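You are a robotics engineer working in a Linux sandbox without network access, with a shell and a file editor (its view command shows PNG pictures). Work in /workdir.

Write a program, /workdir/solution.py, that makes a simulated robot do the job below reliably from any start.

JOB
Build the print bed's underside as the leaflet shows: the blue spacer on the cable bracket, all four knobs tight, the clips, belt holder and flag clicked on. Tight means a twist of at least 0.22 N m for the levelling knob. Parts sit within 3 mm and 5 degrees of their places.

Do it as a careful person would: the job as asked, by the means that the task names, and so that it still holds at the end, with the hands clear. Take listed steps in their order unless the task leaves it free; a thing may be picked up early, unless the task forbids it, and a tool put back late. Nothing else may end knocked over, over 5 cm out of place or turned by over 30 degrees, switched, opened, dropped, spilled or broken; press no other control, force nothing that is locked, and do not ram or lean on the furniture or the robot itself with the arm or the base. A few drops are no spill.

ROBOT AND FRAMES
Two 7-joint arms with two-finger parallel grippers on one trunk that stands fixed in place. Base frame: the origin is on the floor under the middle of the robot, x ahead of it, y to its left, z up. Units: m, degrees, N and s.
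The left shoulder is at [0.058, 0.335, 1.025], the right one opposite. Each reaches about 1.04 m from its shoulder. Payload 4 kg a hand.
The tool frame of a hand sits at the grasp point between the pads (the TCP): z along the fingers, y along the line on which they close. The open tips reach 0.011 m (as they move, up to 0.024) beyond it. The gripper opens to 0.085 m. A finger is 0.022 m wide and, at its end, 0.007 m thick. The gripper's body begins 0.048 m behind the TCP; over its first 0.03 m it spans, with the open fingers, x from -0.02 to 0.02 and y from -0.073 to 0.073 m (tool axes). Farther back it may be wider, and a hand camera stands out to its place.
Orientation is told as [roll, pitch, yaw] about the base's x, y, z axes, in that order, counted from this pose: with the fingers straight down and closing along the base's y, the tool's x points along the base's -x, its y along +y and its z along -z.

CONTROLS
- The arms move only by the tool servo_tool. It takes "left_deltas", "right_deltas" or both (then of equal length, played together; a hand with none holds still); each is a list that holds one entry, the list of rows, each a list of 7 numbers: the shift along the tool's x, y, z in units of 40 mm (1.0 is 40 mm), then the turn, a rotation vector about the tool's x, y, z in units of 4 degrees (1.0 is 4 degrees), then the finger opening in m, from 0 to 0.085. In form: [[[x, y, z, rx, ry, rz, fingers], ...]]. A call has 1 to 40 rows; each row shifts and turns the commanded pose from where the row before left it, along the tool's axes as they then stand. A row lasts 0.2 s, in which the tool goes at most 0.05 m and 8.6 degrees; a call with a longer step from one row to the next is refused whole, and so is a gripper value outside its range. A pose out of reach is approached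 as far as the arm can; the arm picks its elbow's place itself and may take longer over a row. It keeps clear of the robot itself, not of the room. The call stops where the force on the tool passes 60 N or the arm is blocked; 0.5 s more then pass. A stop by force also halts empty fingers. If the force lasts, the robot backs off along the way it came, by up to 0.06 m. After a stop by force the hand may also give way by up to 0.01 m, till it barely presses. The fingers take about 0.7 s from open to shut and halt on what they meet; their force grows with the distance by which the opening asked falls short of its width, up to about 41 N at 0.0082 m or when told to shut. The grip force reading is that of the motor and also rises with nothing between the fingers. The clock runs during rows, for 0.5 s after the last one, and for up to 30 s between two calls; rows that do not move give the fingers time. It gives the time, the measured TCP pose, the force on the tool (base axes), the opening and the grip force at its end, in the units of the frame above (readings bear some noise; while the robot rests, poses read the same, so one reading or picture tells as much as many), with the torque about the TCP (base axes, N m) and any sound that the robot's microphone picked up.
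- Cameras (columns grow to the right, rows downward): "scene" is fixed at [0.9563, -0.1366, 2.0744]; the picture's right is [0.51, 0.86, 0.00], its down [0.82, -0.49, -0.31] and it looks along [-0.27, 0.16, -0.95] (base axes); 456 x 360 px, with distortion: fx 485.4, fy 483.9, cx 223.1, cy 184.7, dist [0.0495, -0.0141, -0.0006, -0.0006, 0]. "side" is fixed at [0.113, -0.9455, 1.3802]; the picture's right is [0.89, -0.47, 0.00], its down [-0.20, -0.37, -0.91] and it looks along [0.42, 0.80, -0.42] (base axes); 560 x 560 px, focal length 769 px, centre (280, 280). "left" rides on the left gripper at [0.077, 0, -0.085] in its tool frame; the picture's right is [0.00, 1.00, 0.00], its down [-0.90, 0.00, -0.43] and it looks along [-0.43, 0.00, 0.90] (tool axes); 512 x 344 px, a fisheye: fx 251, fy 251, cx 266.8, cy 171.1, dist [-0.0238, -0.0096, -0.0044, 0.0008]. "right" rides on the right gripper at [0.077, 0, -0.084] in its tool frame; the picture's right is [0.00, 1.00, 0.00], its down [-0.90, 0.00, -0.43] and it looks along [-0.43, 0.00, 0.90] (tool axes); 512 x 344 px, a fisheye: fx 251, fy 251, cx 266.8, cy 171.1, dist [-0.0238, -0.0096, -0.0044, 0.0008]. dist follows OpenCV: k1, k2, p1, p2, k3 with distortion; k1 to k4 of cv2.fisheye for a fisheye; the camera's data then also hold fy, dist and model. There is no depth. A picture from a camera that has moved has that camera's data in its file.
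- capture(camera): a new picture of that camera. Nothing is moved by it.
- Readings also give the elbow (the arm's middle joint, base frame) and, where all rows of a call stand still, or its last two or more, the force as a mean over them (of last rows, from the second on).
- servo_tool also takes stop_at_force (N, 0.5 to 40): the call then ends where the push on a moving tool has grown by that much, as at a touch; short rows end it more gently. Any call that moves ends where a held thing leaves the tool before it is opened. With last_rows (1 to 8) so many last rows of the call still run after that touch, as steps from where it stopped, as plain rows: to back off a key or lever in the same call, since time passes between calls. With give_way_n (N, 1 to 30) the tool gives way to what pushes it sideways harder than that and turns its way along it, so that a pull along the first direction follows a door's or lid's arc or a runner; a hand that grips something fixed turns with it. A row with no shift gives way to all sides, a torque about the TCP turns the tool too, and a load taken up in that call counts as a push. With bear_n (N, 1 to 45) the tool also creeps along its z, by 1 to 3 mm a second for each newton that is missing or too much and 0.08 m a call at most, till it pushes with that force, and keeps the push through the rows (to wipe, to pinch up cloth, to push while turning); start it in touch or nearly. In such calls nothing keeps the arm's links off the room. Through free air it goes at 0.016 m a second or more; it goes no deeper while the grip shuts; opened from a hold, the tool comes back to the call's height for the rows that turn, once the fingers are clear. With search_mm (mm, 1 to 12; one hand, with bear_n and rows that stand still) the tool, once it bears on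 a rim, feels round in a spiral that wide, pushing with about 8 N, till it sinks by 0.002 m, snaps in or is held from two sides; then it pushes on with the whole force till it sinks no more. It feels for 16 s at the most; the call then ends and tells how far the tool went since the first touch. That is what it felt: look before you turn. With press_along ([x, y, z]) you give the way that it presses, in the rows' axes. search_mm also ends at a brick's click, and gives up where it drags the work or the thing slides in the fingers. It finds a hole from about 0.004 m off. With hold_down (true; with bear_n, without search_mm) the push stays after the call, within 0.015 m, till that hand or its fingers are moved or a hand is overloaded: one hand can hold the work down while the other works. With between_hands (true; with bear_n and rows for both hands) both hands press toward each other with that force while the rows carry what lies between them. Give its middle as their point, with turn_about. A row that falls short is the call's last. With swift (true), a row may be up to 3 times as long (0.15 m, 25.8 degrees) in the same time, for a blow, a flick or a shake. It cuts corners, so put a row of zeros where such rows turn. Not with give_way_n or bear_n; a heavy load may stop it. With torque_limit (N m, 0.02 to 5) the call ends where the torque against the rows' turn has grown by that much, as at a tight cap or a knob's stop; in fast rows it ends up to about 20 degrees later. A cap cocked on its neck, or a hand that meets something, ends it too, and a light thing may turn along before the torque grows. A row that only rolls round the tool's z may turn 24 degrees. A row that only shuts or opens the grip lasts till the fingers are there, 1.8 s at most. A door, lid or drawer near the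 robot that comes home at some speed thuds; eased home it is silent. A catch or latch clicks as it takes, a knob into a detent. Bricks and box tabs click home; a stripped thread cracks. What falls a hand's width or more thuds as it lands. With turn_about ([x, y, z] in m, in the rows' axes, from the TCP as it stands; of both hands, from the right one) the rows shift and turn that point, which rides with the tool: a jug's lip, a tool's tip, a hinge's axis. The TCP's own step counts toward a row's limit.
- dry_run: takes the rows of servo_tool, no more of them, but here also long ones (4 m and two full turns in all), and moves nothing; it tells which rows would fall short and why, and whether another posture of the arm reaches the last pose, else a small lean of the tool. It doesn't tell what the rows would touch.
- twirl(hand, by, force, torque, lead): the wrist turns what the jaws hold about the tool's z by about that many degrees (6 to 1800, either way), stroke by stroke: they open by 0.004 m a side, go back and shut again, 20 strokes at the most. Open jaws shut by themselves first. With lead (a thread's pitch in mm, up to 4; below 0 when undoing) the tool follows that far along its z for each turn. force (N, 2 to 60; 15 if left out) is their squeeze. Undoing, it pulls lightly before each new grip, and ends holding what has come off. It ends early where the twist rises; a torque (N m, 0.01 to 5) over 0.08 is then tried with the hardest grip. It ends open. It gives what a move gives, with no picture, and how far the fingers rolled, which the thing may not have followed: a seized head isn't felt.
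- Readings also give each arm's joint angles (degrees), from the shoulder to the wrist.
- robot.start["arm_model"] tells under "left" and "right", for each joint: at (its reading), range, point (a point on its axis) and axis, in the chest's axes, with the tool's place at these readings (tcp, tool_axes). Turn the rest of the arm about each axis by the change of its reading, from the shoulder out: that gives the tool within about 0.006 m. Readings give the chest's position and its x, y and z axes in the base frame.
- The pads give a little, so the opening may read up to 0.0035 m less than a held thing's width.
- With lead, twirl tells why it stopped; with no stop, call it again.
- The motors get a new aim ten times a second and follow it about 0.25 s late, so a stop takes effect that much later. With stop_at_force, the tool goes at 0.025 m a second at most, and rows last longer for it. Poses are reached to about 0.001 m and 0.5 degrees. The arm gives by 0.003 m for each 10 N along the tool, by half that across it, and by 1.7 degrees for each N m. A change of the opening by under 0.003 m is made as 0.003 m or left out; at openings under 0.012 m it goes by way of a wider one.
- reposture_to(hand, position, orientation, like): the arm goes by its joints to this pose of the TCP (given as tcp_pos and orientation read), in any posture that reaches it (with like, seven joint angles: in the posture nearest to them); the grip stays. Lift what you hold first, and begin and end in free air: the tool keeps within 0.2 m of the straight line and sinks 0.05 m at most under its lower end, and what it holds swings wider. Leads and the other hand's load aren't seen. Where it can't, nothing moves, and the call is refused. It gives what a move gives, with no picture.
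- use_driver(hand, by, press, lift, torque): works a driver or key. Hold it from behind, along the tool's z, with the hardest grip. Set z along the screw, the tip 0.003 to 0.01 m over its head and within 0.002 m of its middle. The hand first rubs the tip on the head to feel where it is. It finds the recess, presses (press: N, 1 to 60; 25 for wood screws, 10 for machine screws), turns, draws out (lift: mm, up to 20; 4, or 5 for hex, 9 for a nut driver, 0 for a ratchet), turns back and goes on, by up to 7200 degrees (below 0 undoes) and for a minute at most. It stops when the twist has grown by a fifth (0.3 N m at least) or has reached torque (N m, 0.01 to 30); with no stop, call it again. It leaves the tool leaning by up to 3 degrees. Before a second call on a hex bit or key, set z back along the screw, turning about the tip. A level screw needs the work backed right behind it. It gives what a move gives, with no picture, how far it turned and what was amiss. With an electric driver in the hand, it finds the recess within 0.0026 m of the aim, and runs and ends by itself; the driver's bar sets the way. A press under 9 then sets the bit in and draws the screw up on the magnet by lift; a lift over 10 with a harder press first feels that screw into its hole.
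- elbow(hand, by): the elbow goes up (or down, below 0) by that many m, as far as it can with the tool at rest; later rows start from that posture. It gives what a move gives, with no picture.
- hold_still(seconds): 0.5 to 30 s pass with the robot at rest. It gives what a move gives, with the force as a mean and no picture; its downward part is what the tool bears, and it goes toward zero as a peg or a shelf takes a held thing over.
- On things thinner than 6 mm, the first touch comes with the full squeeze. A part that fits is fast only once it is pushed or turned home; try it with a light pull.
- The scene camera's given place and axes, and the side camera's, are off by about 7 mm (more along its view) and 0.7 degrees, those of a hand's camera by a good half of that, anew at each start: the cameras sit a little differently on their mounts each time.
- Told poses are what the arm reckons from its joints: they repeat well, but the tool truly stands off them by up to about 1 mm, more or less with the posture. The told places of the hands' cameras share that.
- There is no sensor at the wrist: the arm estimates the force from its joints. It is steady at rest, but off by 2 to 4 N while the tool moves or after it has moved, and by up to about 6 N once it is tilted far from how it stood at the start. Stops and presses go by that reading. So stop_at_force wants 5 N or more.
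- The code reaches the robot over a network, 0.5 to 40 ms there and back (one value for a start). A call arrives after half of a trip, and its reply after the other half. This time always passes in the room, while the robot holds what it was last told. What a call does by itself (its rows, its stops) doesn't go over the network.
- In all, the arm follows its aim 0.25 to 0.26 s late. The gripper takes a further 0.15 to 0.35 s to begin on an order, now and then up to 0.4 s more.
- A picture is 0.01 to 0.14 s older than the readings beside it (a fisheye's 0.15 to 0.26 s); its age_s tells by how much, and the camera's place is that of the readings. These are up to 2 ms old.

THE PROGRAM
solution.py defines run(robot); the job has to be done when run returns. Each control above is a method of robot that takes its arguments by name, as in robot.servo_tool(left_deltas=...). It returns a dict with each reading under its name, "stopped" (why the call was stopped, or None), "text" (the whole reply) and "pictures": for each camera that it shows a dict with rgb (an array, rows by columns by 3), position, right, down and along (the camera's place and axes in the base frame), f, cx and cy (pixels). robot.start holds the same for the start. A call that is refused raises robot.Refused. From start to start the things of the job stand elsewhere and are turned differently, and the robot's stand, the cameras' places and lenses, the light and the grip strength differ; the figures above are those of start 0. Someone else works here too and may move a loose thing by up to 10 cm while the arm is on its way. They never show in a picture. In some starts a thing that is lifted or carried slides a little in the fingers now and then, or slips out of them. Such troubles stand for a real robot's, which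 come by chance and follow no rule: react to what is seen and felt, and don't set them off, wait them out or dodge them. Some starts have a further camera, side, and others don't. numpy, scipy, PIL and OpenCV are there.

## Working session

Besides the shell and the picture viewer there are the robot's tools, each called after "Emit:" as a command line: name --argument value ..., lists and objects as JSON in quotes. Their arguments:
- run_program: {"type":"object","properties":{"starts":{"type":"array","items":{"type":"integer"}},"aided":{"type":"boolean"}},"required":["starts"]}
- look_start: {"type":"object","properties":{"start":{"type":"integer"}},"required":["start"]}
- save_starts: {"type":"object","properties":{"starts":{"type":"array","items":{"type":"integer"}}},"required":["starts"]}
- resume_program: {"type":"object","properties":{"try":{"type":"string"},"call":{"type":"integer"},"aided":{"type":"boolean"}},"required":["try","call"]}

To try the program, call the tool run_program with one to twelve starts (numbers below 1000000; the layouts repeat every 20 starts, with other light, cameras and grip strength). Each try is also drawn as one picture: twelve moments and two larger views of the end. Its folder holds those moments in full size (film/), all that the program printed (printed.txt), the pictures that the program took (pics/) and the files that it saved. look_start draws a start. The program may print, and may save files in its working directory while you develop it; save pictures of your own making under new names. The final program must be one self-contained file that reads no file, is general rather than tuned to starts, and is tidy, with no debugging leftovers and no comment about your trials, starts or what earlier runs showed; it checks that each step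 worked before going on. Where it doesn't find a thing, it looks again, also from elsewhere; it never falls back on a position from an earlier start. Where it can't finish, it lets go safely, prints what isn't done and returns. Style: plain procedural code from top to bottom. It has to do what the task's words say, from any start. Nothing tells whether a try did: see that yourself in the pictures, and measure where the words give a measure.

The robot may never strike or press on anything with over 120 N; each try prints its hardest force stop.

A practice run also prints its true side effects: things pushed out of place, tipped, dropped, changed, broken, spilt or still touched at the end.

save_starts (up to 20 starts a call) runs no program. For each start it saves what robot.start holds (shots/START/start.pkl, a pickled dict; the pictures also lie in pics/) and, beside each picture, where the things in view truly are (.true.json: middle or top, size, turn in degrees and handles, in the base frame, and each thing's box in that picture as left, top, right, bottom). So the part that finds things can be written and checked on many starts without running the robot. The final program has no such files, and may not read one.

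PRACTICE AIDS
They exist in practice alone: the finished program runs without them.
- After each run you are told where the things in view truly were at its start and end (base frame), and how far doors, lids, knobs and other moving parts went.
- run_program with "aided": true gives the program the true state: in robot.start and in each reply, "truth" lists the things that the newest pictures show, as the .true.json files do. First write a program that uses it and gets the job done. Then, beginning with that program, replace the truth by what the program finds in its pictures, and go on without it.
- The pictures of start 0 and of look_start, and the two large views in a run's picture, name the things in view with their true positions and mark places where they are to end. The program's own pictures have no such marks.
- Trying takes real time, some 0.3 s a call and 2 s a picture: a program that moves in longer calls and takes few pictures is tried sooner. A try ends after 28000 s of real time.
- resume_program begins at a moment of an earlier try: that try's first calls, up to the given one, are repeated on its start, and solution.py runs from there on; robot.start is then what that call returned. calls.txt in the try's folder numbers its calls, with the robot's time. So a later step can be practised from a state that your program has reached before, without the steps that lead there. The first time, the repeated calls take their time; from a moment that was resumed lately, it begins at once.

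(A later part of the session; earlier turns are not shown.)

```bash
cd /workdir && cat src/e_find.py src/g_fit.py
```

```text
# ---------------------------------------------------------------- finding things

WORK_AREA = (0.2, 0.68)     # how far from the bed's middle, along its x and y, loose parts are looked for
SURE = 0.55                 # the merit from which a find is trusted
LEAST_SUPPORT = {"bed": 0.45, "carriage": 0.36}


def look(job, hand):
    shot = dict(call(job, "capture", camera=hand)["pictures"][hand])
    shot.update(hand=hand, tool=tool_pose(job, hand), gap=job["now"][hand + "_finger_gap"])
    develop(shot, job["mount"][hand])
    dev_shot(shot, job)  #DEV
    return shot


def base_pose(job, base):
    return job["bed"] @ BASES[base]


def assembly(job):
    return [(kind, job["bed"] @ place) for kind, place in job["fitted"]]


def all_things(job):
    return [("bed", job["bed"]), *assembly(job), *((kind, pose) for kind, pose, _ in job["loose"])]


def highest(job):
    return max(apply(pose, MODELS[kind]["corners"])[:, 2].max() for kind, pose in all_things(job))


def floor_at(job, point):
    """The height of what a loose part at this point lies on."""
    board = job["bed"][2, 3]
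    if point is None:
        return board
    local = apply(inverse(job["bed"]), point)
    x, y, _ = abs(local) * 1000
    if x < 48 and y < 56 and any(kind == "carriage" for kind, _ in job["fitted"]):
        return board + (CARRIAGE_HEIGHT + 4) / 1000
    if (BOARD["normals"] @ local > BOARD["offsets"])[:4].any():
        return board + BOARD["corners"][0, 2]
    return board + BED_TOP / 1000 * (max(x, y) < 90)


def on_bed(job, pose):
    return floor_at(job, pose[:3, 3]) > floor_at(job, None)


def go_free(job, hand, goal, rest=3):
    """Takes the empty hand to a pose, above everything, once the other arm is out of the way."""
    if job["working"] not in (hand, None):
        park(job)
    job["working"] = hand
    travel(job, hand, goal, highest(job) + 0.042 if job["bed"] is not None else 0.0, rest)


def park(job):
    hand = job["working"]
    if hand:
        go_free(job, hand, park_pose(job, hand), 0)
        job["working"] = None


def look_at(job, hand, point, distance, turned=30, pitch=-5):
    """A picture of the point, with the camera turned that far from the line to the shoulder."""
    yaw = heading_of(point - job["shoulder"][hand]) + SIDE[hand] * turned
    go_free(job, hand, view_pose(job, hand, point, max(distance, 0.16 + highest(job) - point[2]), yaw, pitch), 1)
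    set_fingers(job, hand, 0.085)
    return look(job, hand)


def nearer_hand(job, point):
    return min(HANDS, key=lambda hand: length(point - job["shoulder"][hand]) - 0.06 * (hand == job["working"]))


def first_sight_of_bed(job):
    for shift in ([0, 0, 0], [0.08, -0.12, 0.04], [-0.08, 0, 0.1], [0.05, 0.15, 0.05]):
        shots = []
        for hand in HANDS:
            travel(job, hand, shifted(lookout_pose(job, hand), np.array(shift) * [1, SIDE[hand], 1]), 0.0, 3)
        for hand in HANDS:
            shot = look(job, hand)
            shot["bed"], shot["support"] = spot_bed(shot)
            shots += [shot] * (shot["support"] > 0.55)
        if shots:
            job["bed"] = level(max(shots, key=lambda shot: shot["support"])["bed"])
            job["working"] = "left"
            return shots
    raise GiveUp("the bed can't be seen")


def feel_bed(job, hand):
    """The height of the bed, found by a light touch with the shut fingers. None if they meet nothing there."""
    point = apply(job["bed"], [-0.045, 0, BED_TOP / 1000 + tip_reach(0)])
    yaw = heading_of(point - job["shoulder"][hand]) + SIDE[hand] * 30
    job["opening"][hand] = 0.0
    go_free(job, hand, frame(point + UP * 0.005, hand_axes(yaw)), 1)
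    push(job, hand, 8)
    error = tool_pose(job, hand)[2, 3] - point[2]
    ease_off(job, hand)
    move(job, hand, raised(job["aim"][hand], 0.02), 0.01)
    job["opening"][hand] = 0.085
    log('   felt bed', mm(error))  #DEV
    return job["bed"][2, 3] + error if abs(error) < 0.004 else None


def calibrate_cameras(job):
    """Looks at the bed from three sides with each hand, and feels how high it lies."""
    shots = first_sight_of_bed(job)
    for hand in HANDS[::-1]:
        good = 0
        for turned, pitch in ((190, 25), (110, 12), (30, -10), (70, -5), (150, 20), (230, 15)):
            shot = look_at(job, hand, job["bed"][:3, 3], 0.24, turned, pitch)
            shot["bed"], support = fit_widely(shot, "bed", job["bed"])
            if support < 0.5:
                shot["bed"], support = spot_bed(shot)
            log('calib', hand, round(support, 2))  #DEV
            if support >= 0.5:
                job["bed"], good = level(shot["bed"]), good + 1
                shots.append(shot)
            if good == 3:
                break
        else:
            raise GiveUp("the bed can't be seen well enough")
    job["mount"], job["bed"] = calibrate(shots)
    log('mounts', *[pstr(job["mount"][h]) for h in HANDS], 'bed', pstr(job["bed"]))  #DEV
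    job["mount"], job["bed"] = calibrate(shots, feel_bed(job, job["working"]))
    log('mounts', *[pstr(job["mount"][h]) for h in HANDS], 'bed', pstr(job["bed"]))  #DEV


def follow(job, shot, base, others=()):
    """Measures the bed or the carriage anew, since the board under them slides easily. None if it isn't there."""
    guess, others = base_pose(job, base), [thing for thing in assembly(job) if thing[0] != base] + list(others)
    starts = [guess] + [guess @ frame(axes=turn(z=yaw)) for yaw in (0, 2, -2, 4, -4)]
    best, pose, support = -1.0, None, 0.0
    for count, start in enumerate(starts):
        if count > 1 and support > LEAST_SUPPORT[base] + 0.12:
            break
        start = sweep(shot, base, start, grid(0.016, 0.001), others)[0] if count else start
        found, share = fit(shot, base, start, start, [3, 3, 0.4, 0.05, 0.05, 0.6], others, REACHES[2:])
        change = inverse(guess) @ found
        merit = share - min(0.04, 15 * length(change[:3, 3])) - 0.01 * abs(yaw_of(change))
        if merit > best:
            best, pose, support = merit, found, share
    log('   follow', base, round(support, 2), pstr(pose))  #DEV
    glimpsed = len(edges_in_view(shot, base, pose, others)) < 100
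    if support < LEAST_SUPPORT[base] or glimpsed and length((pose - guess)[:2, 3]) > 0.003:
        return None
    job["bed"] = level(pose @ inverse(BASES[base]), job["bed"][2, 3])
    return pose


def find_bed_again(job):
    """Looks at the whole bed, wherever it is now."""
    for turned, distance in ((30, 0.26), (100, 0.3), (170, 0.33)):
        shot = look_at(job, nearer_hand(job, job["bed"][:3, 3]), job["bed"][:3, 3], distance, turned)
        if follow(job, shot, "bed") is not None:
            return
        if any(kind == "carriage" for kind, _ in job["fitted"]):
            found = [pose for _, pose, _ in spot_carriage(shot, job["bed"][2, 3] + 0.01)]
        else:
            found = [pose for pose, support in [spot_bed(shot)] if support > 0.5]
        if found:
            job["bed"] = level(found[0], job["bed"][2, 3])
            return
    raise GiveUp("the bed can't be seen any more")


def in_line(shot, one, other):
    """Whether the camera sees these two points one behind the other."""
    eye = shot["camera"][:3, 3]
    return length(np.cross(other - eye, one - eye)) < 0.013 * length(one - eye)


def note_loose(job, shot, point, radius):
    """Brings the list of loose parts around this point up to date."""
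    placed = [kind for kind, _ in job["fitted"]]
    wanted = [kind for kind in PARTS if placed.count(kind) < [step[0] for step in STEPS].count(kind)]

    def in_question(place):
        return length((place - point)[:2]) < radius and (abs(apply(inverse(job["bed"]), place)[:2]) < WORK_AREA).all()

    def near(kind, pose):
        return in_question(middle_of(kind, pose))

    def in_sight(kind, pose):
        pixels = project(shot, apply(pose, MODELS[kind]["corners"]))
        return in_picture(shot, pixels).all() and shot["clear"][tuple(np.int32(pixels).T[::-1])].all()

    carriages = [thing for thing in job["loose"] if thing[0] == "carriage"]
    found = []
    if "carriage" in wanted and (not carriages or near(*carriages[0][:2])):
        found = spot_carriage(shot, job["bed"][2, 3])
    screens = [("bed", job["bed"])] + assembly(job) + [thing[:2] for thing in found or carriages]
    known, floor = [thing for thing in job["loose"] if thing[2] > SURE], partial(floor_at, job)
    for colour in dict.fromkeys(PARTS[kind]["colour"] for kind in wanted):
        found += spot(shot, colour, floor, screens, known, in_question)
    if "bearing" in wanted:
        seated = [middle_of(*thing) for thing in screens if thing[0] in ("bearing", "flag", "belt holder")]
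        found += [(kind, pose, merit) for kind, pose, merit in spot_bearings(shot, point, radius, floor, known)
                  if near(kind, pose) and not any(in_line(shot, middle_of(kind, pose), place) for place in seated)]
    for kind, pose, _ in job["loose"]:
        if kind not in ("bearing", "carriage") and near(kind, pose):
            found += spot_again(shot, kind, pose, screens[1:])
    found = [(kind, pose, merit - 0.2 * (kind != "carriage" and not in_sight(kind, pose)))
             for kind, pose, merit in found if kind in wanted]
    kept = [thing for thing in job["loose"] if not (near(*thing[:2]) and in_sight(*thing[:2]))]
    job["loose"] = []
    for kind, pose, merit in sorted(found + [(k, p, m - 0.1 * near(k, p)) for k, p, m in kept], key=lambda t: -t[2]):
        twins = [other for other in job["loose"] if length(middle_of(kind, pose) - middle_of(*other[:2])) < 0.012
                 or kind == other[0] == "carriage"]
        if merit > 0.3 and not twins:
            job["loose"].append((kind, pose, merit))
    log('   seen', [(k, mm(p[:3, 3]), round(yaw_of(p)), round(tilt_of(p)), round(float(m), 2)) for k, p, m in found if m > 0.4 and radius > 0.1 or length((middle_of(k, p) - point)[:2]) < 0.03])  #DEV
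    return found


def misses_at(job, point):
    return sum(length((point - miss)[:2]) < 0.014 for miss in job["misses"])


def candidates(job, kind):
    """The loose parts of this kind with their merits, the best first. Each miss at a spot counts against it."""
    found = [(merit - 0.08 * misses_at(job, middle_of(kind, pose)), pose)
             for other, pose, merit in job["loose"] if other == kind]
    return sorted(found, key=lambda thing: -thing[0])


def is_known(job, kind):
    return any(merit > SURE for merit, _ in candidates(job, kind))


def survey(job, point, turned):
    shot = look_at(job, nearer_hand(job, point), point, 0.26, turned, 0 if turned < 90 else 5)
    follow(job, shot, "bed")
    note_loose(job, shot, point, 0.2)


def search_for(job, kind, turned):
    """Looks over the table from place after place until a part of this kind is surely in sight."""
    side = SIDE[job["working"] or "left"]
    places = [(0.04, 0.24 * side), (0.04, -0.22 * side), (0.08, 0.15), (0.08, -0.15), (0, 0), (-0.08, 0.15),
              (-0.08, -0.15), (0.02, -0.36), (0.02, 0.36), (0.02, -0.54), (0.02, 0.54)]
    points = [apply(job["bed"], [x, y, 0]) for x, y in places]
    if job["last seen"] is not None:
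        survey(job, job["last seen"], turned)
        points.sort(key=lambda point: length(point - job["last seen"]))
    for point in points:
        if is_known(job, kind):
            return
        survey(job, point, turned)


def forget(job, point):
    job["loose"] = [thing for thing in job["loose"] if length(middle_of(*thing[:2]) - point) > 0.014]


def find_again(job, shot, kind, pose):
    """Measures a loose part anew from close by. None if it isn't there any more, or doesn't show well enough."""
    point = job["last seen"] = middle_of(kind, pose)
    found = []
    for other, seen, merit in note_loose(job, shot, point, 0.09):
        moved = length(middle_of(other, seen) - point)
        if other == kind and (merit > SURE and moved < 0.014 or merit > 0.4 and moved < 0.003):
            found.append((merit, seen))
    if found:
        return max(found, key=itemgetter(0))[1]
    job["misses"].append(point)
    forget(job, point)
    return None


def shows_in_place(shot, kind, pose, support):
    """Whether the picture bears out a fitted part. The pale ones can't be told by their colour."""
    if kind == "bearing":
        return support > 0.3 and coloured_share(shot, kind, pose, "teal") < 0.4
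    share = coloured_share(shot, kind, pose, PARTS[kind]["colour"])
    return support > (0.47 if kind == "flag" else 0.3) and (share > 0.45 or share > 0.2 and support > 0.65)


def find_in_place(job, shot, kind, base, place):
    """How the part stands against its place, if the picture shows it there or a little above. Otherwise None."""
    pose = follow(job, shot, base, [(kind, base_pose(job, base) @ place)])
    if pose is None:
        return None
    expected, best = pose @ place, (0.0, None)
    others = [thing for thing in assembly(job) if thing[0] != kind or length((thing[1] - expected)[:3, 3]) > 0.003]
    for lift in np.arange(0, 0.009, 0.002):
        start = raised(expected, lift)
        found, support = fit(shot, kind, start, start, [0.5, 0.5, 0.7, 0.5, 0.5, 3], others, REACHES[2:])
        log('     lift', mm(lift), round(support, 2), shows_in_place(shot, kind, found, support), pstr(inverse(expected) @ found))  #DEV
        if shows_in_place(shot, kind, found, support):
            best = max(best, (support - 40 * lift, inverse(expected) @ found), key=itemgetter(0))
    log('   check', kind, round(best[0], 2), best[1] is not None and pstr(best[1]))  #DEV
    return best[1]


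# ---------------------------------------------------------------- putting a part in its place

def measure_held(job, shot):
    """Measures how the part sits in the fingers. If it shows far from where it was taken, it has slid down."""
    kind, held = job["held"]
    guess, tool = shot["tool"] @ held, shot["tool"]
    about = frame(apply(tool, UP * 0.018), turn(z=yaw_of(tool[:3, :3] @ FINGERS_DOWN)))
    loose = 1.5 if kind == "bearing" else 0.6
    pose, support = fit(shot, kind, guess, about, [loose, 0.4, 0.15, 0.2, 0.4, 0.4], (), REACHES[2:])
    change = inverse(about) @ pose @ inverse(guess) @ about
    log('   held', round(support, 2), pstr(change))  #DEV
    best = support + (0.06 if abs(change[0, 3]) < 2.2 * loose / 1000 else -0.03)
    trust = 0.9 if kind == "bearing" else 0.55
    pose = small_move(np.r_[change[:3, 3] * 1000, spin_of(change[:3, :3])] * trust, about) @ guess
    for tip, drop in product((0, -8, 8, -16, 16) if kind == "cable bracket" else (0,), (0, 3, 6, 9)):
        start = small_move(np.array([0, 0, -drop, 0, tip, 0.0]), about) @ guess
        slack = [0.3, 0.4, 2, 0.3, 2 if kind == "cable bracket" else 0.4, 0.4]
        other, support = fit(shot, kind, start, about, slack, (), REACHES[2:])
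        if support - 0.006 * abs(tip) > best:
            pose, best = other, support - 0.006 * abs(tip)
            log('   held slid', round(best, 2), pstr(inverse(about) @ pose @ inverse(guess) @ about))  #DEV
    if best < 0.26:
        raise Setback("it doesn't sit in the fingers as it should")
    job["held"] = (kind, inverse(tool) @ pose)


def line_up(job, hand, base, place):
    """Brings the held part over its place and looks. Gives the pose of the tool with which the part is home."""
    kind = job["held"][0]
    height = PARTS[kind]["entry"] / 1000 + HOVER
    home = base_pose(job, base) @ place @ inverse(job["held"][1])
    for _ in range(3):
        carry(job, hand, leaned(job, hand, raised(home, height), home[:3, 3], ARM_REACH + 0.006))
        shot = look(job, hand)
        measure_held(job, shot)
        pose = follow(job, shot, base, [(kind, shot["tool"] @ job["held"][1])])
        if pose is None:
            raise Setback("the bed isn't where it was")
        before, home = home, pose @ place @ inverse(job["held"][1])
        if stretch(job, hand, raised(home, height)) > ARM_REACH + 0.008:
            raise Setback("the hand doesn't reach its place with this grip")
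        if length((home - before)[:3, 3]) < 0.004:
            break
    return home


def height_over(job, hand, home):
    return (tool_pose(job, hand) - home)[2, 3]


def feel_in(job, hand, home):
    """Lowers the held part into its place, feeling round for it if it meets a rim. Tells whether it is in."""
    part = PARTS[job["held"][0]]
    entry, play_below = part["entry"] / 1000, 0.002 if part.get("clicks") else 0.001
    deep = min(entry / 2, 0.008)
    move(job, hand, raised(home, entry + 0.0025), 0.003, 1)
    aim = shifted(home, -0.5 * (tool_pose(job, hand) - home)[:3, 3] * [1, 1, 0])
    move(job, hand, raised(aim, entry + 0.001), 0.003)
    for force in (7, 11):
        move(job, hand, raised(aim, -0.002), 0.004, stop_at_force=force)
        log('   down', force, 'off', mm((tool_pose(job, hand) - home)[:3, 3]), 'entry', mm(entry))  #DEV
        if height_over(job, hand, home) < min(entry / 4, play_below):
            return True
    if part.get("tight") and press_in(job, hand, home, entry):
        return True
    if height_over(job, hand, home) > deep:
        push(job, hand, 9, search_mm=2.5)
        log('   searched off', mm((tool_pose(job, hand) - home)[:3, 3]))  #DEV
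    if length((tool_pose(job, hand) - home)[:2, 3]) > 0.005:
        return False
    return press_in(job, hand, home, entry) if part.get("tight") else height_over(job, hand, home) < deep


def press_in(job, hand, home, entry):
    """Tells whether a part that is tight all the way gives under a firm push."""
    for force in (14, 24):
        push(job, hand, force)
        log('   pressed', force, 'off', mm((tool_pose(job, hand) - home)[:3, 3]))  #DEV
        if snapped(job) or height_over(job, hand, home) < entry - 0.002:
            return True
    ease_off(job, hand)
    return False


def insert(job, hand, base, place):
    """Gets the held part into its place."""
    for _ in range(3):
        home = line_up(job, hand, base, place)
        if feel_in(job, hand, home):
            return
        kind, held = job["held"]
        early = height_over(job, hand, home) - PARTS[kind]["entry"] / 1000
        if 0.001 < early < 0.008:
            job["held"] = (kind, shifted(held, -early * home[2, :3]))
        move(job, hand, raised(job["aim"][hand], max(HOVER - early, HOVER)), 0.008)
    raise Setback("it doesn't go into its place")


def snapped(job):
    return "snap" in job["heard"] or "click" in job["heard"]


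def click_home(job, hand):
    """Presses harder and harder until the snap is heard."""
    for force in (16, 24, 32, 40, 45, 45):
        if not snapped(job) and force > job["now"][hand + "_contact_force"][2] - 2:
            push(job, hand, force)
    ease_off(job, hand)
    return snapped(job)


# ---------------------------------------------------------------- tightening a knob

THREAD_PITCH = 0.0007
SNUG, TIGHT = 0.3, 0.43     # N m as read, which can be 0.2 more than the knob's twist


def plan_stroke(job, hand, knob, pitches):
    """The lean and the first and last yaw of a long clockwise stroke that the arm can make round the knob."""
    yaws = np.sort(heading_of(knob[:3, 3] - job["shoulder"][hand]) + SIDE[hand] * np.arange(40, 281, 4))[::-1]
    strokes = []
    for pitch in pitches:
        run = []
        for yaw in yaws:
            run = run + [yaw] if reachable(job, hand, grip_on("knob", knob, yaw, pitch)) else []
            if run:
                first = run[max(0, len(run) - 56)]
                strokes.append((first - yaw - 3 * abs(pitch), pitch, first, yaw))
    if not strokes:
        raise Setback("the hand doesn't reach round the knob")
    return max(strokes)[1:]


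def arc(knob, start, end, step):
    """The grips round the knob from one yaw and pitch to another."""
    span = length(np.subtract(end, start))
    count = int(span / (8.4 if start[1] or end[1] else step)) + 1
    return [grip_on("knob", knob, yaw, pitch) for yaw, pitch in np.linspace(start, end, count + 1)[1:]]


def yaw_after(job, hand, last):
    return last + (yaw_of(tool_pose(job, hand)[:3, :3] @ FINGERS_DOWN) - last + 60) % 360 - 60


def turn_stroke(job, hand, knob, pitch, last):
    """Turns the gripped knob clockwise, to the stroke's end or until it is tight. Tells whether it is.

    After a stop by torque the reading is useless, so the twist is then read off short plain steps.
    """
    stopped, high = None, 0
    for _ in range(40):
        yaw = yaw_after(job, hand, last)
        if yaw - last < 3:
            break
        stepping = stopped or job["now"][hand + "_torque"][2] > SNUG
        if stepping:
            stopped = play(job, hand, arc(knob, (yaw, pitch), (max(last, yaw - 7), pitch), 4))
        else:
            stopped = play(job, hand, arc(knob, (yaw, pitch), (last, pitch), 12), torque_limit=0.35)
        if "crack" in job["heard"]:
            raise GiveUp("a knob's thread has stripped")
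        if job["now"][hand + "_finger_gap"] < 0.03:
            raise Setback("the fingers slipped off it")
        torque = job["now"][hand + "_torque"][2]
        high = high + 1 if torque > TIGHT else 0
        if high == 3 or high == 2 and torque > TIGHT + 0.2 or torque > TIGHT + 0.35:
            return True
    return False


def screw_down(job, hand, pitch):
    """Turns the gripped knob, which sits on its screw, stroke by stroke. Tells whether it has come tight."""
    knob = frame((tool_pose(job, hand) @ job["held"][1])[:3, 3])
    seat = job["bed"][2, 3] + KNOB_DOWN / 1000
    last, turned, job["held"] = plan_stroke(job, hand, knob, [pitch])[2], 0.0, None
    while turned < 3400:
        first = yaw_after(job, hand, last)
        tight = turn_stroke(job, hand, raised(knob, -0.0015 * (turned < 300)), pitch, last)
        end = (yaw_after(job, hand, last), pitch)
        turned += first - end[0]
        set_fingers(job, hand, 0.035 + RELEASE_BY)
        if tight:
            log('   tight after', round(turned))  #DEV
            return True
        knob = level(knob, max(seat, knob[2, 3] - (first - end[0]) / 360 * THREAD_PITCH))
        pitch, first, last = plan_stroke(job, hand, knob, range(0, 33, 4))
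        play(job, hand, arc(knob, end, end, 23) + arc(knob, end, (first, pitch), 23))
        set_fingers(job, hand, 0.0)
        if not 0.03 < job["now"][hand + "_finger_gap"] < 0.038:
            raise Setback("the knob isn't on its screw")
    return False


# ---------------------------------------------------------------- the job

def sits_right(kind, off):
    return (off is not None and length(off[:2, 3]) < 0.0022 and off[2, 3] < 0.003
            and (abs(yaw_of(off)) < 3 or not PARTS[kind]["period"]))


def inspect(job, kind, base, place):
    """Looks at a part's place. Gives how the part stands against it, or None if it isn't there."""
    for turned in (30, 120):
        point = middle_of(kind, base_pose(job, base) @ place)
        shot = look_at(job, nearer_hand(job, point), point, 0.19, turned)
        if follow(job, shot, base) is None:
            find_bed_again(job)
        else:
            off = find_in_place(job, shot, kind, base, place)
            if off is not None:
                return off
    return None


def take_in_place(job, kind, goal, off):
    """Grips a part that is on its place but not home, and brings it there. Gives the plan of the grip."""
    pose = goal @ level(off, 0.0)
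    plan = plan_grip(job, kind, pose, pose)
    if "hand" not in plan:
        raise GiveUp(f"the {kind} is out of reach")
    plan["held"] = inverse(plan["take"]) @ pose
    take(job, kind, plan)
    job["in place"] = True
    if kind != "knob":
        move(job, plan["hand"], goal @ inverse(job["held"][1]), 0.002, stop_at_force=10)
    return plan


def fit_part(job, kind, base, place, off):
    """Puts a part in its place and makes it fast. Gives how it then stands against its place."""
    if off is None:
        rest = place @ at_mm(0, 0, KNOB_ON_TIP - KNOB_DOWN) if kind == "knob" else place
        plan = fetch(job, kind, base_pose(job, base) @ rest)
        job["heard"], job["fast"] = "", False
        insert(job, plan["hand"], base, rest)
        job["in place"] = True
    else:
        plan = take_in_place(job, kind, base_pose(job, base) @ place, off)
    hand, job["last seen"] = plan["hand"], (base_pose(job, base) @ place)[:3, 3]
    if kind == "knob":
        job["fast"] = screw_down(job, hand, plan["pitch"])
    else:
        job["fast"] = not PARTS[kind].get("clicks") or click_home(job, hand)
        log('   home off', mm((tool_pose(job, hand) @ job["held"][1] - base_pose(job, base) @ place)[:3, 3]), job["heard"])  #DEV
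        let_go(job, hand)
    above = raised(job["aim"][hand], 0.09 if kind == "carriage" else 0.05)
    move(job, hand, leaned(job, hand, above, above[:3, 3]), 0.012, 3)
    off = find_in_place(job, look(job, hand), kind, base, place)
    return off if sits_right(kind, off) else inspect(job, kind, base, place)


def put_aside(job, hand):
    """Sets down what the hand holds, on a free spot or, if that fails, on whatever lies below."""
    (kind, held), job["width"] = job["held"], job["now"][hand + "_finger_gap"]
    axes = (tool_pose(job, hand) @ held)[:3, :3]
    rest = max((turn(*rest) for rest, _ in RESTS.get(kind, [((0, 0), 0)])), key=lambda rest: rest[2] @ axes[2])
    try:
        set_down(job, hand, turn(z=yaw_of(axes @ rest.T)) @ rest)
    except (Setback, GiveUp) as trouble:
        print(f"{kind}: {trouble}")
        job["held"], aim = None, job["aim"][hand]
        if job["now"][hand + "_finger_gap"] > 0.002:
            move(job, hand, raised(aim, job["bed"][2, 3] + 0.02 - aim[2, 3]), 0.004, stop_at_force=8)


def back_off(job):
    """After a setback: frees the working hand, without dropping what it still holds."""
    hand = job["working"]
    if hand is None:
        return
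    if job["held"]:
        job["last seen"], job["width"] = tool_pose(job, hand)[:3, 3] * [1, 1, 0] + UP * job["bed"][2, 3], 0.0
        set_fingers(job, hand, 0.0)
        if job["now"][hand + "_finger_gap"] > 0.002 and not job["in place"]:
            put_aside(job, hand)
    if job["opening"][hand] == 0:
        let_go(job, hand)
    job["held"], job["in place"] = None, False


def do_step(job, kind, base, place):
    """Fits one part, and tries again until it is seen to sit right and has been felt or heard to be fast."""
    job["last seen"], job["fast"] = None, not PARTS[kind].get("clicks") and kind != "knob"
    for attempt in range(8):
        try:
            if attempt > 2:
                park(job)
            off = inspect(job, kind, base, place) if attempt else None
            if not (job["fast"] and sits_right(kind, off)):
                off = fit_part(job, kind, base, place, off)
            if not (job["fast"] and sits_right(kind, off)):
                raise Setback("it isn't home")
            job["fitted"].append((kind, BASES[base] @ place))
            job["in place"] = False
            return
        except Setback as trouble:
            print(f"{kind}: {trouble}; trying again")
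            log('  SETBACK', trouble)  #DEV
            back_off(job)
            dev_truth(job, kind)  #DEV
    raise GiveUp(f"the {kind} couldn't be fitted")


def straighten_bracket(job):
    """The bracket can swing on its screw until a knob clamps it."""
    kind, base, place = STEPS[0]
    for _ in range(3):
        try:
            off = inspect(job, kind, base, place)
            if off is None or abs(yaw_of(off)) < 2.5:
                return
            fit_part(job, kind, base, place, off)
        except Setback as trouble:
            print(f"{kind}: {trouble}; trying again")
        back_off(job)


def run(robot):
    start = robot.start
    job = {"robot": robot, "now": start, "heard": "", "working": None, "held": None, "last seen": None,
           "bed": None, "fitted": [], "loose": [], "free spots": [], "misses": [], "blocked": [], "in place": False,
           "mount": dict.fromkeys(HANDS, np.eye(4)),
           "opening": dict.fromkeys(HANDS, 0.085),
           "shoulder": {hand: np.add(start["arm_model"][hand]["point"][1], start["chest position"]) for hand in HANDS}}
    job["aim"] = {hand: tool_pose(job, hand) for hand in HANDS}
    try:
        for kind, base, place in dev_steps(job):  #DEV
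            log('STEP', len(job["fitted"]), kind, 'call', DEV['n'], 't', job["now"]["time_s"]); dev_save(job)  #DEV
            do_step(job, kind, base, place)  #DEV
            if kind == "carriage":  #DEV
                straighten_bracket(job)  #DEV
        #FINAL calibrate_cameras(job)
        #FINAL for kind, base, place in STEPS:
        #FINAL     do_step(job, kind, base, place)
        #FINAL     if kind == "carriage":
        #FINAL         straighten_bracket(job)
    except (GiveUp, Setback) as trouble:
        print("Stopped:", trouble)
        log('GAVE UP', trouble)  #DEV
    for leave in (back_off, park):
        try:
            leave(job)
        except Setback as trouble:
            print("While clearing the hands:", trouble)
    left = [kind for kind, _, _ in STEPS[len(job["fitted"]):]]
    print("Not fitted: " + ", ".join(left) if left else "All parts are fitted.")
```

```bash
cd /workdir && cat src/f_grip.py src/z_dev.py; cat o2.py o3.py build.py
```

```text
# ---------------------------------------------------------------- choosing a grip

HOVER = 0.005               # a held part is measured this far above where it can first touch
RELEASE_BY = 0.009          # how much wider than a part the fingers open to let it go
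AWKWARD = 22                # the hindrance from which a part is moved before it is taken
UPRIGHT = 25                # the tilt up to which a part is taken as it lies


def grip_on(kind, pose, yaw, pitch, roll=0.0):
    """The pose of the tool that holds the upright part, turned and leaned so against it."""
    part, axes = PARTS[kind], hand_axes(yaw, pitch, roll)
    tips = np.r_[part.get("grip", (0, 0)), part["low"] + 11 * abs(np.sin(np.radians(pitch)))] / 1000
    return pose @ frame(tips - axes[:, 2] * tip_reach(part["width"] / 1000), axes)


def grip_yaws(kind):
    return np.arange(0, 360, 180 if PARTS[kind]["period"] else 15) + PARTS[kind].get("across", 0)


def hand_outline(opening):
    """Points on the fingers, their links, the gripper's body and its camera, in the tool's frame."""
    half, tip = opening * 500, tip_reach(opening) * 1000
    points = [(x, side * (half + out * thick), tip - back) for x in (-11, -5.5, 0, 5.5, 11) for out in (0, 0.5, 1)
              for back, thick in ((0, 7.5), (8, 11), (12, 13), (16, 15), (20, 15), (32, 17)) for side in BOTH]
    points += [(x, side * (half + out), tip - 40) for x in (-18, 0, 18) for out in (0, 15, 30) for side in BOTH]
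    points += [(x, y, z) for y in (-24, -8, 8, 24) for x, z in ((-20, -48), (-38, -80), (60, -70), (80, -75), (98, -85))]
    return np.array(points) / 1000


def clearance(tool, opening, things):
    """How far the hand stays from these things."""
    points, least = apply(tool, hand_outline(opening)), 0.02
    for kind, pose in things:
        corners, local = MODELS[kind]["corners"], apply(inverse(pose), points)
        local = local[((local > corners.min(0) - least) & (local < corners.max(0) + least)).all(1)]
        for solid in MODELS[kind]["solids"] if len(local) else ():
            least = min(least, (local @ solid["normals"].T - solid["offsets"]).max(1).min())
    return least


def crowding(tool, opening, things):
    return max(0.0, 0.004 - clearance(tool, opening, things)) * 8000


def hindrance(job, tool, opening, things):
    """What counts against a grip: too little room, and that the fingers have met something in one like it."""
    alike = [other for other in job["blocked"] if length((other - tool)[:3, 3]) < 0.012
             and other[:3, 2] @ tool[:3, 2] > 0.98 and abs(other[:3, 1] @ tool[:3, 1]) > 0.95]
    return crowding(tool, opening, things) + 25 * len(alike)


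def neighbours(job, kind, pose):
    return [thing for thing in all_things(job) if length(middle_of(*thing) - middle_of(kind, pose)) > 0.004]


def plan_grip(job, kind, pose, goal, hands=HANDS):
    """Picks the hand and the grip that reach both the part and its place with the least lean and the most room."""
    part, things, best = PARTS[kind], neighbours(job, kind, pose), {"cost": np.inf}
    width, pose = part["width"] / 1000, pose if tilt_of(pose) > 3 else level(pose)
    opening = width + min(1.5 * width, 0.018)
    leans = product(range(-16, 37, 4), (0, -5, 5, -10, 10, -15, 15) if kind == "cable bracket" else (0,))
    options = [(abs(pitch) * (1.8 if pitch < 0 else 1) + 2 * abs(roll) + 6 * (hand != job["working"]), hand, pitch, roll)
               for pitch, roll in leans for hand in hands]
    for cost, hand, pitch, roll in sorted(options):
        if cost > best["cost"]:
            break
        now, higher = twist(job, hand, job["aim"][hand]), width * abs(np.sin(np.radians(roll)))
        takes = {yaw: raised(grip_on(kind, pose, yaw, pitch, roll), higher) for yaw in grip_yaws(kind)}
        takes = {yaw: tool for yaw, tool in takes.items() if reachable(job, hand, raised(tool, 0.015))}
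        puts = {yaw: raised(grip_on(kind, goal, yaw, pitch), higher) for yaw in grip_yaws(kind)}
        puts = {yaw: tool for yaw, tool in puts.items()
                if reachable(job, hand, raised(tool, part["entry"] / 1000 + HOVER))}
        if not takes or len(puts) < (7 if kind == "knob" else 1):
            continue
        best_twist = 160 + 110 * SIDE[hand] if kind == "knob" else 180      # a knob then has a long first stroke
        take_cost = {yaw: hindrance(job, tool, opening, things) for yaw, tool in takes.items()}
        put_cost = {yaw: crowding(tool, width + RELEASE_BY, things) + 0.03 * abs(twist(job, hand, tool) - best_twist)
                    for yaw, tool in puts.items()}
        twists = {yaw: twist(job, hand, tool) for yaw, tool in puts.items()}
        for take, tool in takes.items():
            taking = twist(job, hand, tool)
            for put in puts if part["period"] < 360 else {take} & set(puts):
                total = cost + take_cost[take] + put_cost[put] + 0.01 * (abs(taking - now) + abs(taking - twists[put]))
                if total < best["cost"]:
                    best = {"cost": total, "hand": hand, "pose": pose, "width": width, "opening": opening, "take": tool,
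                            "pitch": pitch, "hindrance": take_cost[take], "held": inverse(puts[put]) @ goal}
    return best


def same_looks(kind, pose):
    """The poses in which a lying part looks just as it does in this one."""
    _, period = max(RESTS[kind], key=lambda rest: turn(*rest[0])[2] @ pose[2, :3])
    middle = middle_of(kind, pose)
    return [frame(middle, turn(z=yaw)) @ frame(-middle) @ pose for yaw in range(0, 360, max(period, 30))]


def low_grip(kind, pose, axes, aside, ups):
    """The deepest grip near the part's middle that keeps the fingers off the floor, whichever of these ways is up."""
    corners = apply(pose, MODELS[kind]["corners"])
    width, tips = np.ptp(corners @ axes[:, 1]), middle_of(kind, pose) + axes @ [aside, 0, 0.007]
    for up in ups:
        tips = tips + up * max(0.0, (corners @ up).min() + 0.002 + 0.011 * abs(axes[:, 0] @ up) - tips @ up)
    return frame(tips - axes[:, 2] * tip_reach(width), axes), width


def plan_shift(job, kind, pose):
    """Picks a grip in which a part that has tipped over can be turned up, by a right angle at the most.

    Where there is none, or where the part stands upright but awkwardly, it picks one to move the part as it lies.
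    """
    things, tilt, best = neighbours(job, kind, pose), tilt_of(pose), {"cost": np.inf}
    options = []
    for lying in same_looks(kind, pose):
        sides = [lying[:3, k] for k in np.argsort(-np.ptp(MODELS[kind]["corners"], axis=0)) if abs(lying[2, k]) < 0.1]
        options += [(lying, side, 0) for side in sides]
        if tilt > 10:
            options.append((lying, np.cross(lying[:3, 2], UP) if tilt < 150 else sides[0], min(tilt, 90)))
    ways = product((0, -0.005, 0.005), options, HANDS, BOTH, range(-30, 61, 10))
    for aside, (lying, side, angle), hand, sense, pitch in ways:
        cost = 45 * (angle == 0) + 0.3 * abs(pitch - 15) + 6 * (hand != job["working"]) + 2000 * abs(aside)
        if cost > best["cost"] or not -30 <= pitch + sense * angle <= 60:
            continue
        turning = spin(side / length(side) * angle)
        axes = hand_axes(heading_of(sense * side) - 90, pitch)
        take, width = low_grip(kind, lying, axes, aside, [UP, turning.T @ UP])
        if reachable(job, hand, raised(take, 0.015)):
            against = hindrance(job, take, width + RELEASE_BY, things)
            cost += against + 100 * (against > AWKWARD)
            if cost < best["cost"]:
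                best = {"cost": cost, "hand": hand, "pose": lying, "width": width, "opening": width + RELEASE_BY,
                        "take": take, "hindrance": against, "held": inverse(take) @ lying,
                        "turned": turning @ lying[:3, :3]}
    return best


def plan_set_down(job, hand, axes):
    """Picks a free spot and a yaw at which to set the held part down, lying so. Gives the part's pose there."""
    (kind, held), things, best = job["held"], all_things(job), (np.inf, None)
    marks = np.vstack([apply(pose, MODELS[other]["points"]) for other, pose in things])[:, :2]
    heading = axes[:, 2] if 10 < tilt_of(axes) < 150 else axes @ turn(z=PARTS[kind].get("across", 0))[:, 0]
    for spot, yaw in product(job["free spots"], range(0, 360, 20)):
        pose = resting(kind, turn(z=yaw) @ axes, spot, job["bed"][2, 3])
        tool, inward = pose @ inverse(held), (job["shoulder"][hand] - spot)[:2]
        cost = 1500 * max(0.0, 0.05 - length(marks - spot[:2]).min()) + 20 * length(spot - job["aim"][hand][:3, 3])
        cost += 100 * max(0.0, length(inward) - 0.66) + 10 * (1 - (turn(z=yaw) @ heading)[:2] @ inward / length(inward))
        if cost < best[0] and reachable(job, hand, raised(tool, 0.015)):
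            best = min(best, (cost + crowding(tool, job["width"] + RELEASE_BY, things), pose), key=itemgetter(0))
    if best[1] is None:
        raise GiveUp(f"there is no room to set the {kind} down")
    return best[1]


# ---------------------------------------------------------------- taking a part

def take(job, kind, plan):
    """Grips the part and notes how it sits in the hand."""
    hand, width = plan["hand"], plan["width"]
    job["opening"][hand], job["last seen"] = plan["opening"], middle_of(kind, plan["pose"])
    above = raised(plan["take"], 0.028)
    above = leaned(job, hand, above, above[:3, 3], ARM_REACH + 0.003)
    if job["working"] == hand and length((above - job["aim"][hand])[:2, 3]) < 0.02:
        travel(job, hand, above, job["aim"][hand][2, 3])
    else:
        go_free(job, hand, above, 0)
    for _ in range(2):
        if not move(job, hand, plan["take"], 0.005, 1, stop_at_force=10):
            break
    forget(job, job["last seen"])
    arrived = length((tool_pose(job, hand) - plan["take"])[:3, 3]) < 0.003
    if arrived:
        set_fingers(job, hand, 0.0)
    if not (arrived and -0.0042 < job["now"][hand + "_finger_gap"] - width < 0.0025):
        job["misses"].append(job["last seen"])
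        job["blocked"].append(plan["take"])
        raise Setback("the fingers didn't get hold of it" if arrived else "the fingers met something on the way down")
    miss = plan["take"][:3, :3].T @ (tool_pose(job, hand) - plan["take"])[:3, 3] * [1, 0, 1]
    job["held"], job["width"] = (kind, shifted(plan["held"], -miss)), width
    if kind not in ("bearing", "carriage") and floor_at(job, job["last seen"]) == floor_at(job, None):
        job["free spots"].append(job["last seen"])


def carry(job, hand, goal, rest=3):
    """Takes the held part over everything else."""
    kind, held = job["held"]
    corners = apply(held, MODELS[kind]["corners"])
    below = max(-(corners @ pose[2, :3]).min() for pose in (job["aim"][hand], goal))
    travel(job, hand, goal, highest(job) + 0.009 + below, rest)


def let_go(job, hand):
    job["held"] = None
    set_fingers(job, hand, min(0.085, job["now"][hand + "_finger_gap"] + RELEASE_BY + 0.002))


def set_down(job, hand, axes):
    """Sets the held part down on the board, lying so."""
    kind, held = job["held"]
    pose = job["taken from"] if kind == "carriage" else plan_set_down(job, hand, axes)
    log('  set down', pstr(pose))  #DEV
    carry(job, hand, raised(pose @ inverse(held), 0.014), 0)
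    for _ in range(2):
        move(job, hand, raised(pose @ inverse(held), -0.001), 0.004, stop_at_force=8)
        if height_over(job, hand, pose @ inverse(held)) < 0.003:
            break
    let_go(job, hand)
    job["loose"].append((kind, pose, 0.7))


def drag_free(job, kind, pose):
    """Draws a part that no grip reaches away from what it lies against, with the shut fingers on its top."""
    things, middle = neighbours(job, kind, pose), middle_of(kind, pose)
    heights = apply(pose, MODELS[kind]["corners"])[:, 2]
    marks = np.vstack([apply(place, MODELS[other]["points"]) for other, place in things])
    away = middle - marks[marks[:, 2] > heights.min() + 0.002]
    away = (away / length(away)[:, None] ** 5).sum(0) * [1, 1, 0]
    options = []
    for hand, yaw, pitch in product(HANDS, range(0, 360, 15), (0, 10, 20, 30)):
        axes = hand_axes(yaw, pitch)
        tips = np.r_[middle[:2], heights.max()] + 0.011 * axes[:, 0] * (pitch > 0)
        tool = frame(tips - axes[:, 2] * tip_reach(0), axes)
        if reachable(job, hand, raised(tool, 0.01)):
            options.append((hindrance(job, tool, 0.0, things) + 0.3 * pitch, hand, tool))
    if not options:
        raise GiveUp(f"the {kind} lies out of reach")
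    _, hand, tool = min(options, key=itemgetter(0))
    log('  drag', hand, round(_, 1), pstr(tool), mm(away / length(away)))  #DEV
    job["opening"][hand] = 0.0
    go_free(job, hand, raised(tool, 0.005), 1)
    push(job, hand, 6)
    move(job, hand, shifted(job["aim"][hand], 0.028 * away / length(away)), 0.006, stop_at_force=15)
    move(job, hand, raised(job["aim"][hand], 0.02), 0.01)
    job["blocked"].append(tool)
    forget(job, middle)


def shift_part(job, kind, pose):
    """Turns up a part that has tipped over, or moves it to where it can be taken."""
    pose = find_again(job, look_at(job, nearer_hand(job, pose[:3, 3]), middle_of(kind, pose), 0.18), kind, pose)
    if pose is None:
        return
    plan = plan_shift(job, kind, pose)
    log('  plan shift', plan.get("hand"), 'cost', round(plan["cost"], 1), pstr(pose), 'take', "hand" in plan and pstr(plan["take"]))  #DEV
    if "hand" not in plan or is_awkward(plan) and (on_bed(job, pose) or misses_at(job, job["last seen"])):
        drag_free(job, kind, pose)
    else:
        take(job, kind, plan)
        set_down(job, plan["hand"], plan["turned"])


def is_awkward(plan):
    return "hand" not in plan or plan["hindrance"] > AWKWARD


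def best_finds(job, kind):
    """The poses of the likeliest parts of this kind. One that has fallen on the bed comes first: it is in the way."""
    found = candidates(job, kind)
    if job["last seen"] is not None:
        found = [(merit, pose) for merit, pose in found if merit > SURE + 0.07 and on_bed(job, pose)] or found
    return [pose for merit, pose in found if merit >= min(found[0][0], max(SURE, found[0][0] - 0.15))]


def fetch(job, kind, goal):
    """Finds a part of this kind, measures it from just above and takes it. Gives the plan of the grip."""
    shifts_left, angles = 6 * (kind in RESTS), [30, 130, 80, 180]
    for _ in range(16):
        if angles:
            search_for(job, kind, angles[0])
            angles = angles if is_known(job, kind) else angles[1:]
        poses = best_finds(job, kind)
        if not poses:
            continue
        plans = [plan_grip(job, kind, pose, goal) for pose in poses if tilt_of(pose) < UPRIGHT]
        plan = min(plans, key=itemgetter("cost"), default={})
        if shifts_left and is_awkward(plan):
            shift_part(job, kind, plan.get("pose", poses[0]))
            shifts_left -= 1
            continue
        if "hand" not in plan:
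            break
        higher = 0.025 * min(misses_at(job, middle_of(kind, plan["pose"])), 2)       # out of the hand's own shadow
        hand, above = plan["hand"], raised(plan["take"], (0.1 if kind == "carriage" else 0.055) + higher)
        job["opening"][hand] = 0.085 if kind == "carriage" else plan["opening"]
        go_free(job, hand, leaned(job, hand, above, above[:3, 3]))
        pose = find_again(job, look(job, hand), kind, plan["pose"])
        plan = plan_grip(job, kind, pose, goal, [hand]) if pose is not None and tilt_of(pose) < UPRIGHT else {}
        if "hand" in plan and not (shifts_left and is_awkward(plan)):
            log('  plan', hand, 'pitch', plan["pitch"], 'cost', round(plan["cost"], 1), round(plan["hindrance"]), 'take', pstr(plan["take"]))  #DEV
            job["taken from"] = pose
            take(job, kind, plan)
            return plan
    raise GiveUp(f"no {kind} can be found and taken")

import pickle
LF = open('log.txt', 'w')
DEV = {'n': 0, 'shots': []}


def log(*a):
    LF.write(' '.join(str(x) for x in a) + '\n'); LF.flush()


def mm(v):
    return np.round(np.array(v) * 1000, 1).tolist()


def pstr(P):
    return f"{mm(P[:3,3])} rpy {np.round(Rotation.from_matrix(P[:3,:3]).as_euler('xyz',degrees=True),1).tolist()}"


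def dev_call(job, control, a, r):
    DEV['n'] += 1
    if control in ('capture',):
        return
    hs = [h for h in HANDS if h + '_deltas' in a or a.get('hand') == h] or ['left']
    S = job['now']
    extra = {k: v for k, v in r.items() if k not in ('text', 'pictures', 'truth', 'stopped', 'time_s', 'chest position', 'chest axes') and not k.startswith(('left_', 'right_', 'stopped')) and 'allow a turn' not in k}
    opts = {k: v for k, v in a.items() if not k.endswith('_deltas') and k not in ('hand', 'press_along')}
    for h in hs:
        log(f"  [{DEV['n']}] t{S['time_s']} {h[0]}", '' if control == 'servo_tool' else control, len(a[h + '_deltas'][0]) if h + '_deltas' in a else '', opts or '', mm(S[h + '_tcp_pos']), S[h + '_orientation'], 'F', S[h + '_contact_force'], 'Tz', S[h + '_torque'][2], 'g', round(S[h + '_finger_gap'] * 1000, 1), S[h + '_finger_force'], 'q7', round(S[h + '_joint angles'][6]), 'STOP ' + r['stopped'][:90] if r['stopped'] else '', extra or '')


def dev_shot(shot, job=None):
    shot['n'] = DEV['n']
    log('   shot', DEV['n'], shot['hand'])
    d = {k: v for k, v in shot.items() if k not in ('tone', 'hsv', 'clear', 'rgb')}
    d['png'] = cv2.imencode('.png', shot['rgb'])[1].tobytes()
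    if job:
        d['job'] = {k: job.get(k) for k in ('held', 'bed', 'fitted', 'loose', 'mount', 'shoulder')}
    with open('shots.pkl', 'ab') as f:
        pickle.dump(d, f)


def dev_truth(job, *names):
    if 'truth' in job['robot'].start:
        r = call(job, 'capture', camera='scene')
        log('    truth', [(t['name'], t['centre'], t['yaw'], t['tilt']) for t in r.get('truth', []) if any(n.split()[-1] in t['name'] for n in names)])


def dev_save(job):
    with open('states.pkl', 'ab') as f:
        pickle.dump((DEV['n'], {k: v for k, v in job.items() if k not in ('robot', 'now')}), f)


RESUME = None


def dev_order(job):
    pass


def dev_steps(job):
    if RESUME:
        n, state = pickle.loads(bytes.fromhex(RESUME))
        job.update(state); DEV['n'] = n
    else:
        calibrate_cameras(job)
    dev_order(job)
    return STEPS[len(job['fitted']):]


RNG = np.random.default_rng()
FAULT = {'armed': False, 'done': set()}
CHANCE = {'cable bracket': .4, 'blue spacer': .5, 'red spacer': .35, 'carriage': .3, 'knob': .8, 'bearing': .7, 'clip': .4, 'belt holder': .6, 'flag': .6}
_carry, _rows, _step = carry, rows_through, do_step


def dev_order(job):
    STEPS[:] = STEPS[:6] + [STEPS[6 + int(RNG.integers(4))]] + STEPS[10:]


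def carry(job, hand, goal, rest=3):
    n = len(job['fitted'])
    if n not in FAULT['done']:
        FAULT['done'].add(n)
        FAULT['armed'] = RNG.random() < CHANCE[job['held'][0]] and job['width']
    _carry(job, hand, goal, rest)


def rows_through(poses, start, opening):
    rows = _rows(poses, start, opening)
    if FAULT['armed'] and len(rows) > 8:
        k = int(RNG.random() ** 1.5 * (min(len(rows), 36) - 6)) + 1
        for r in rows[k:k + 3]:
            r[6] = FAULT['armed'] + 0.014
        log('  DROP at row', k, 'of', len(rows))
        rows = rows[:k + 4] + [[0, 0, 0, 0, 0, 0, 0.0]] * 3
        FAULT['armed'] = False
    return rows


def do_step(job, kind, base, place):
    try:
        _step(job, kind, base, place)
    except GiveUp as trouble:
        log('GAVE UP', trouble); print('GAVE UP', trouble)
        if len(job['fitted']) < 6:
            raise
        back_off(job)
        job['fitted'].append((kind, BASES[base] @ place))


def dev_order(job):
    """one step of an o2 run, from any call of it"""
    STEPS[:] = STEPS[:7] + STEPS[10:]
    del STEPS[len(job['fitted']) + 1:]
    job['aim'] = {hand: tool_pose(job, hand) for hand in HANDS}
    job['working'] = min(HANDS, key=lambda hand: job['aim'][hand][2, 3])
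    job['loose'] = [t for t in job['loose'] if t[0] != STEPS[-1][0]]
    job['opening'] = {hand: min(0.085, round(job['now'][hand + '_finger_gap'], 3)) for hand in HANDS}
    survey(job, job['bed'][:3, 3] + [0, 0.2 * (len(STEPS) == 6 and job['aim']['left'][1, 3] > 0.5), 0], 30)
"""build.py [final | RUN STEP]"""
import sys,re,pickle,glob
from ld import shots
src=''.join(open(f).read() for f in sorted(glob.glob('src/[a-y]_*.py')))
if sys.argv[1:]==['final']:
    src=''.join(l.replace('#FINAL ','') for l in src.splitlines(True) if not l.rstrip().endswith('#DEV'))
else:
    src+=open('src/z_dev.py').read()
    if len(sys.argv)>2 and sys.argv[1]!="-":
        st=[s for s in shots(f'runs/{sys.argv[1]}/states.pkl') if len(s[1]['fitted'])==int(sys.argv[2])][0]
        src=src.replace('RESUME = None',f'RESUME = "{pickle.dumps(st).hex()}"'); print('resume at call',st[0])
    for f in sys.argv[3:]: src+=open(f).read()
open('solution.py','w').write(src); compile(src,'solution.py','exec'); print(len(src.splitlines()),'lines')
```

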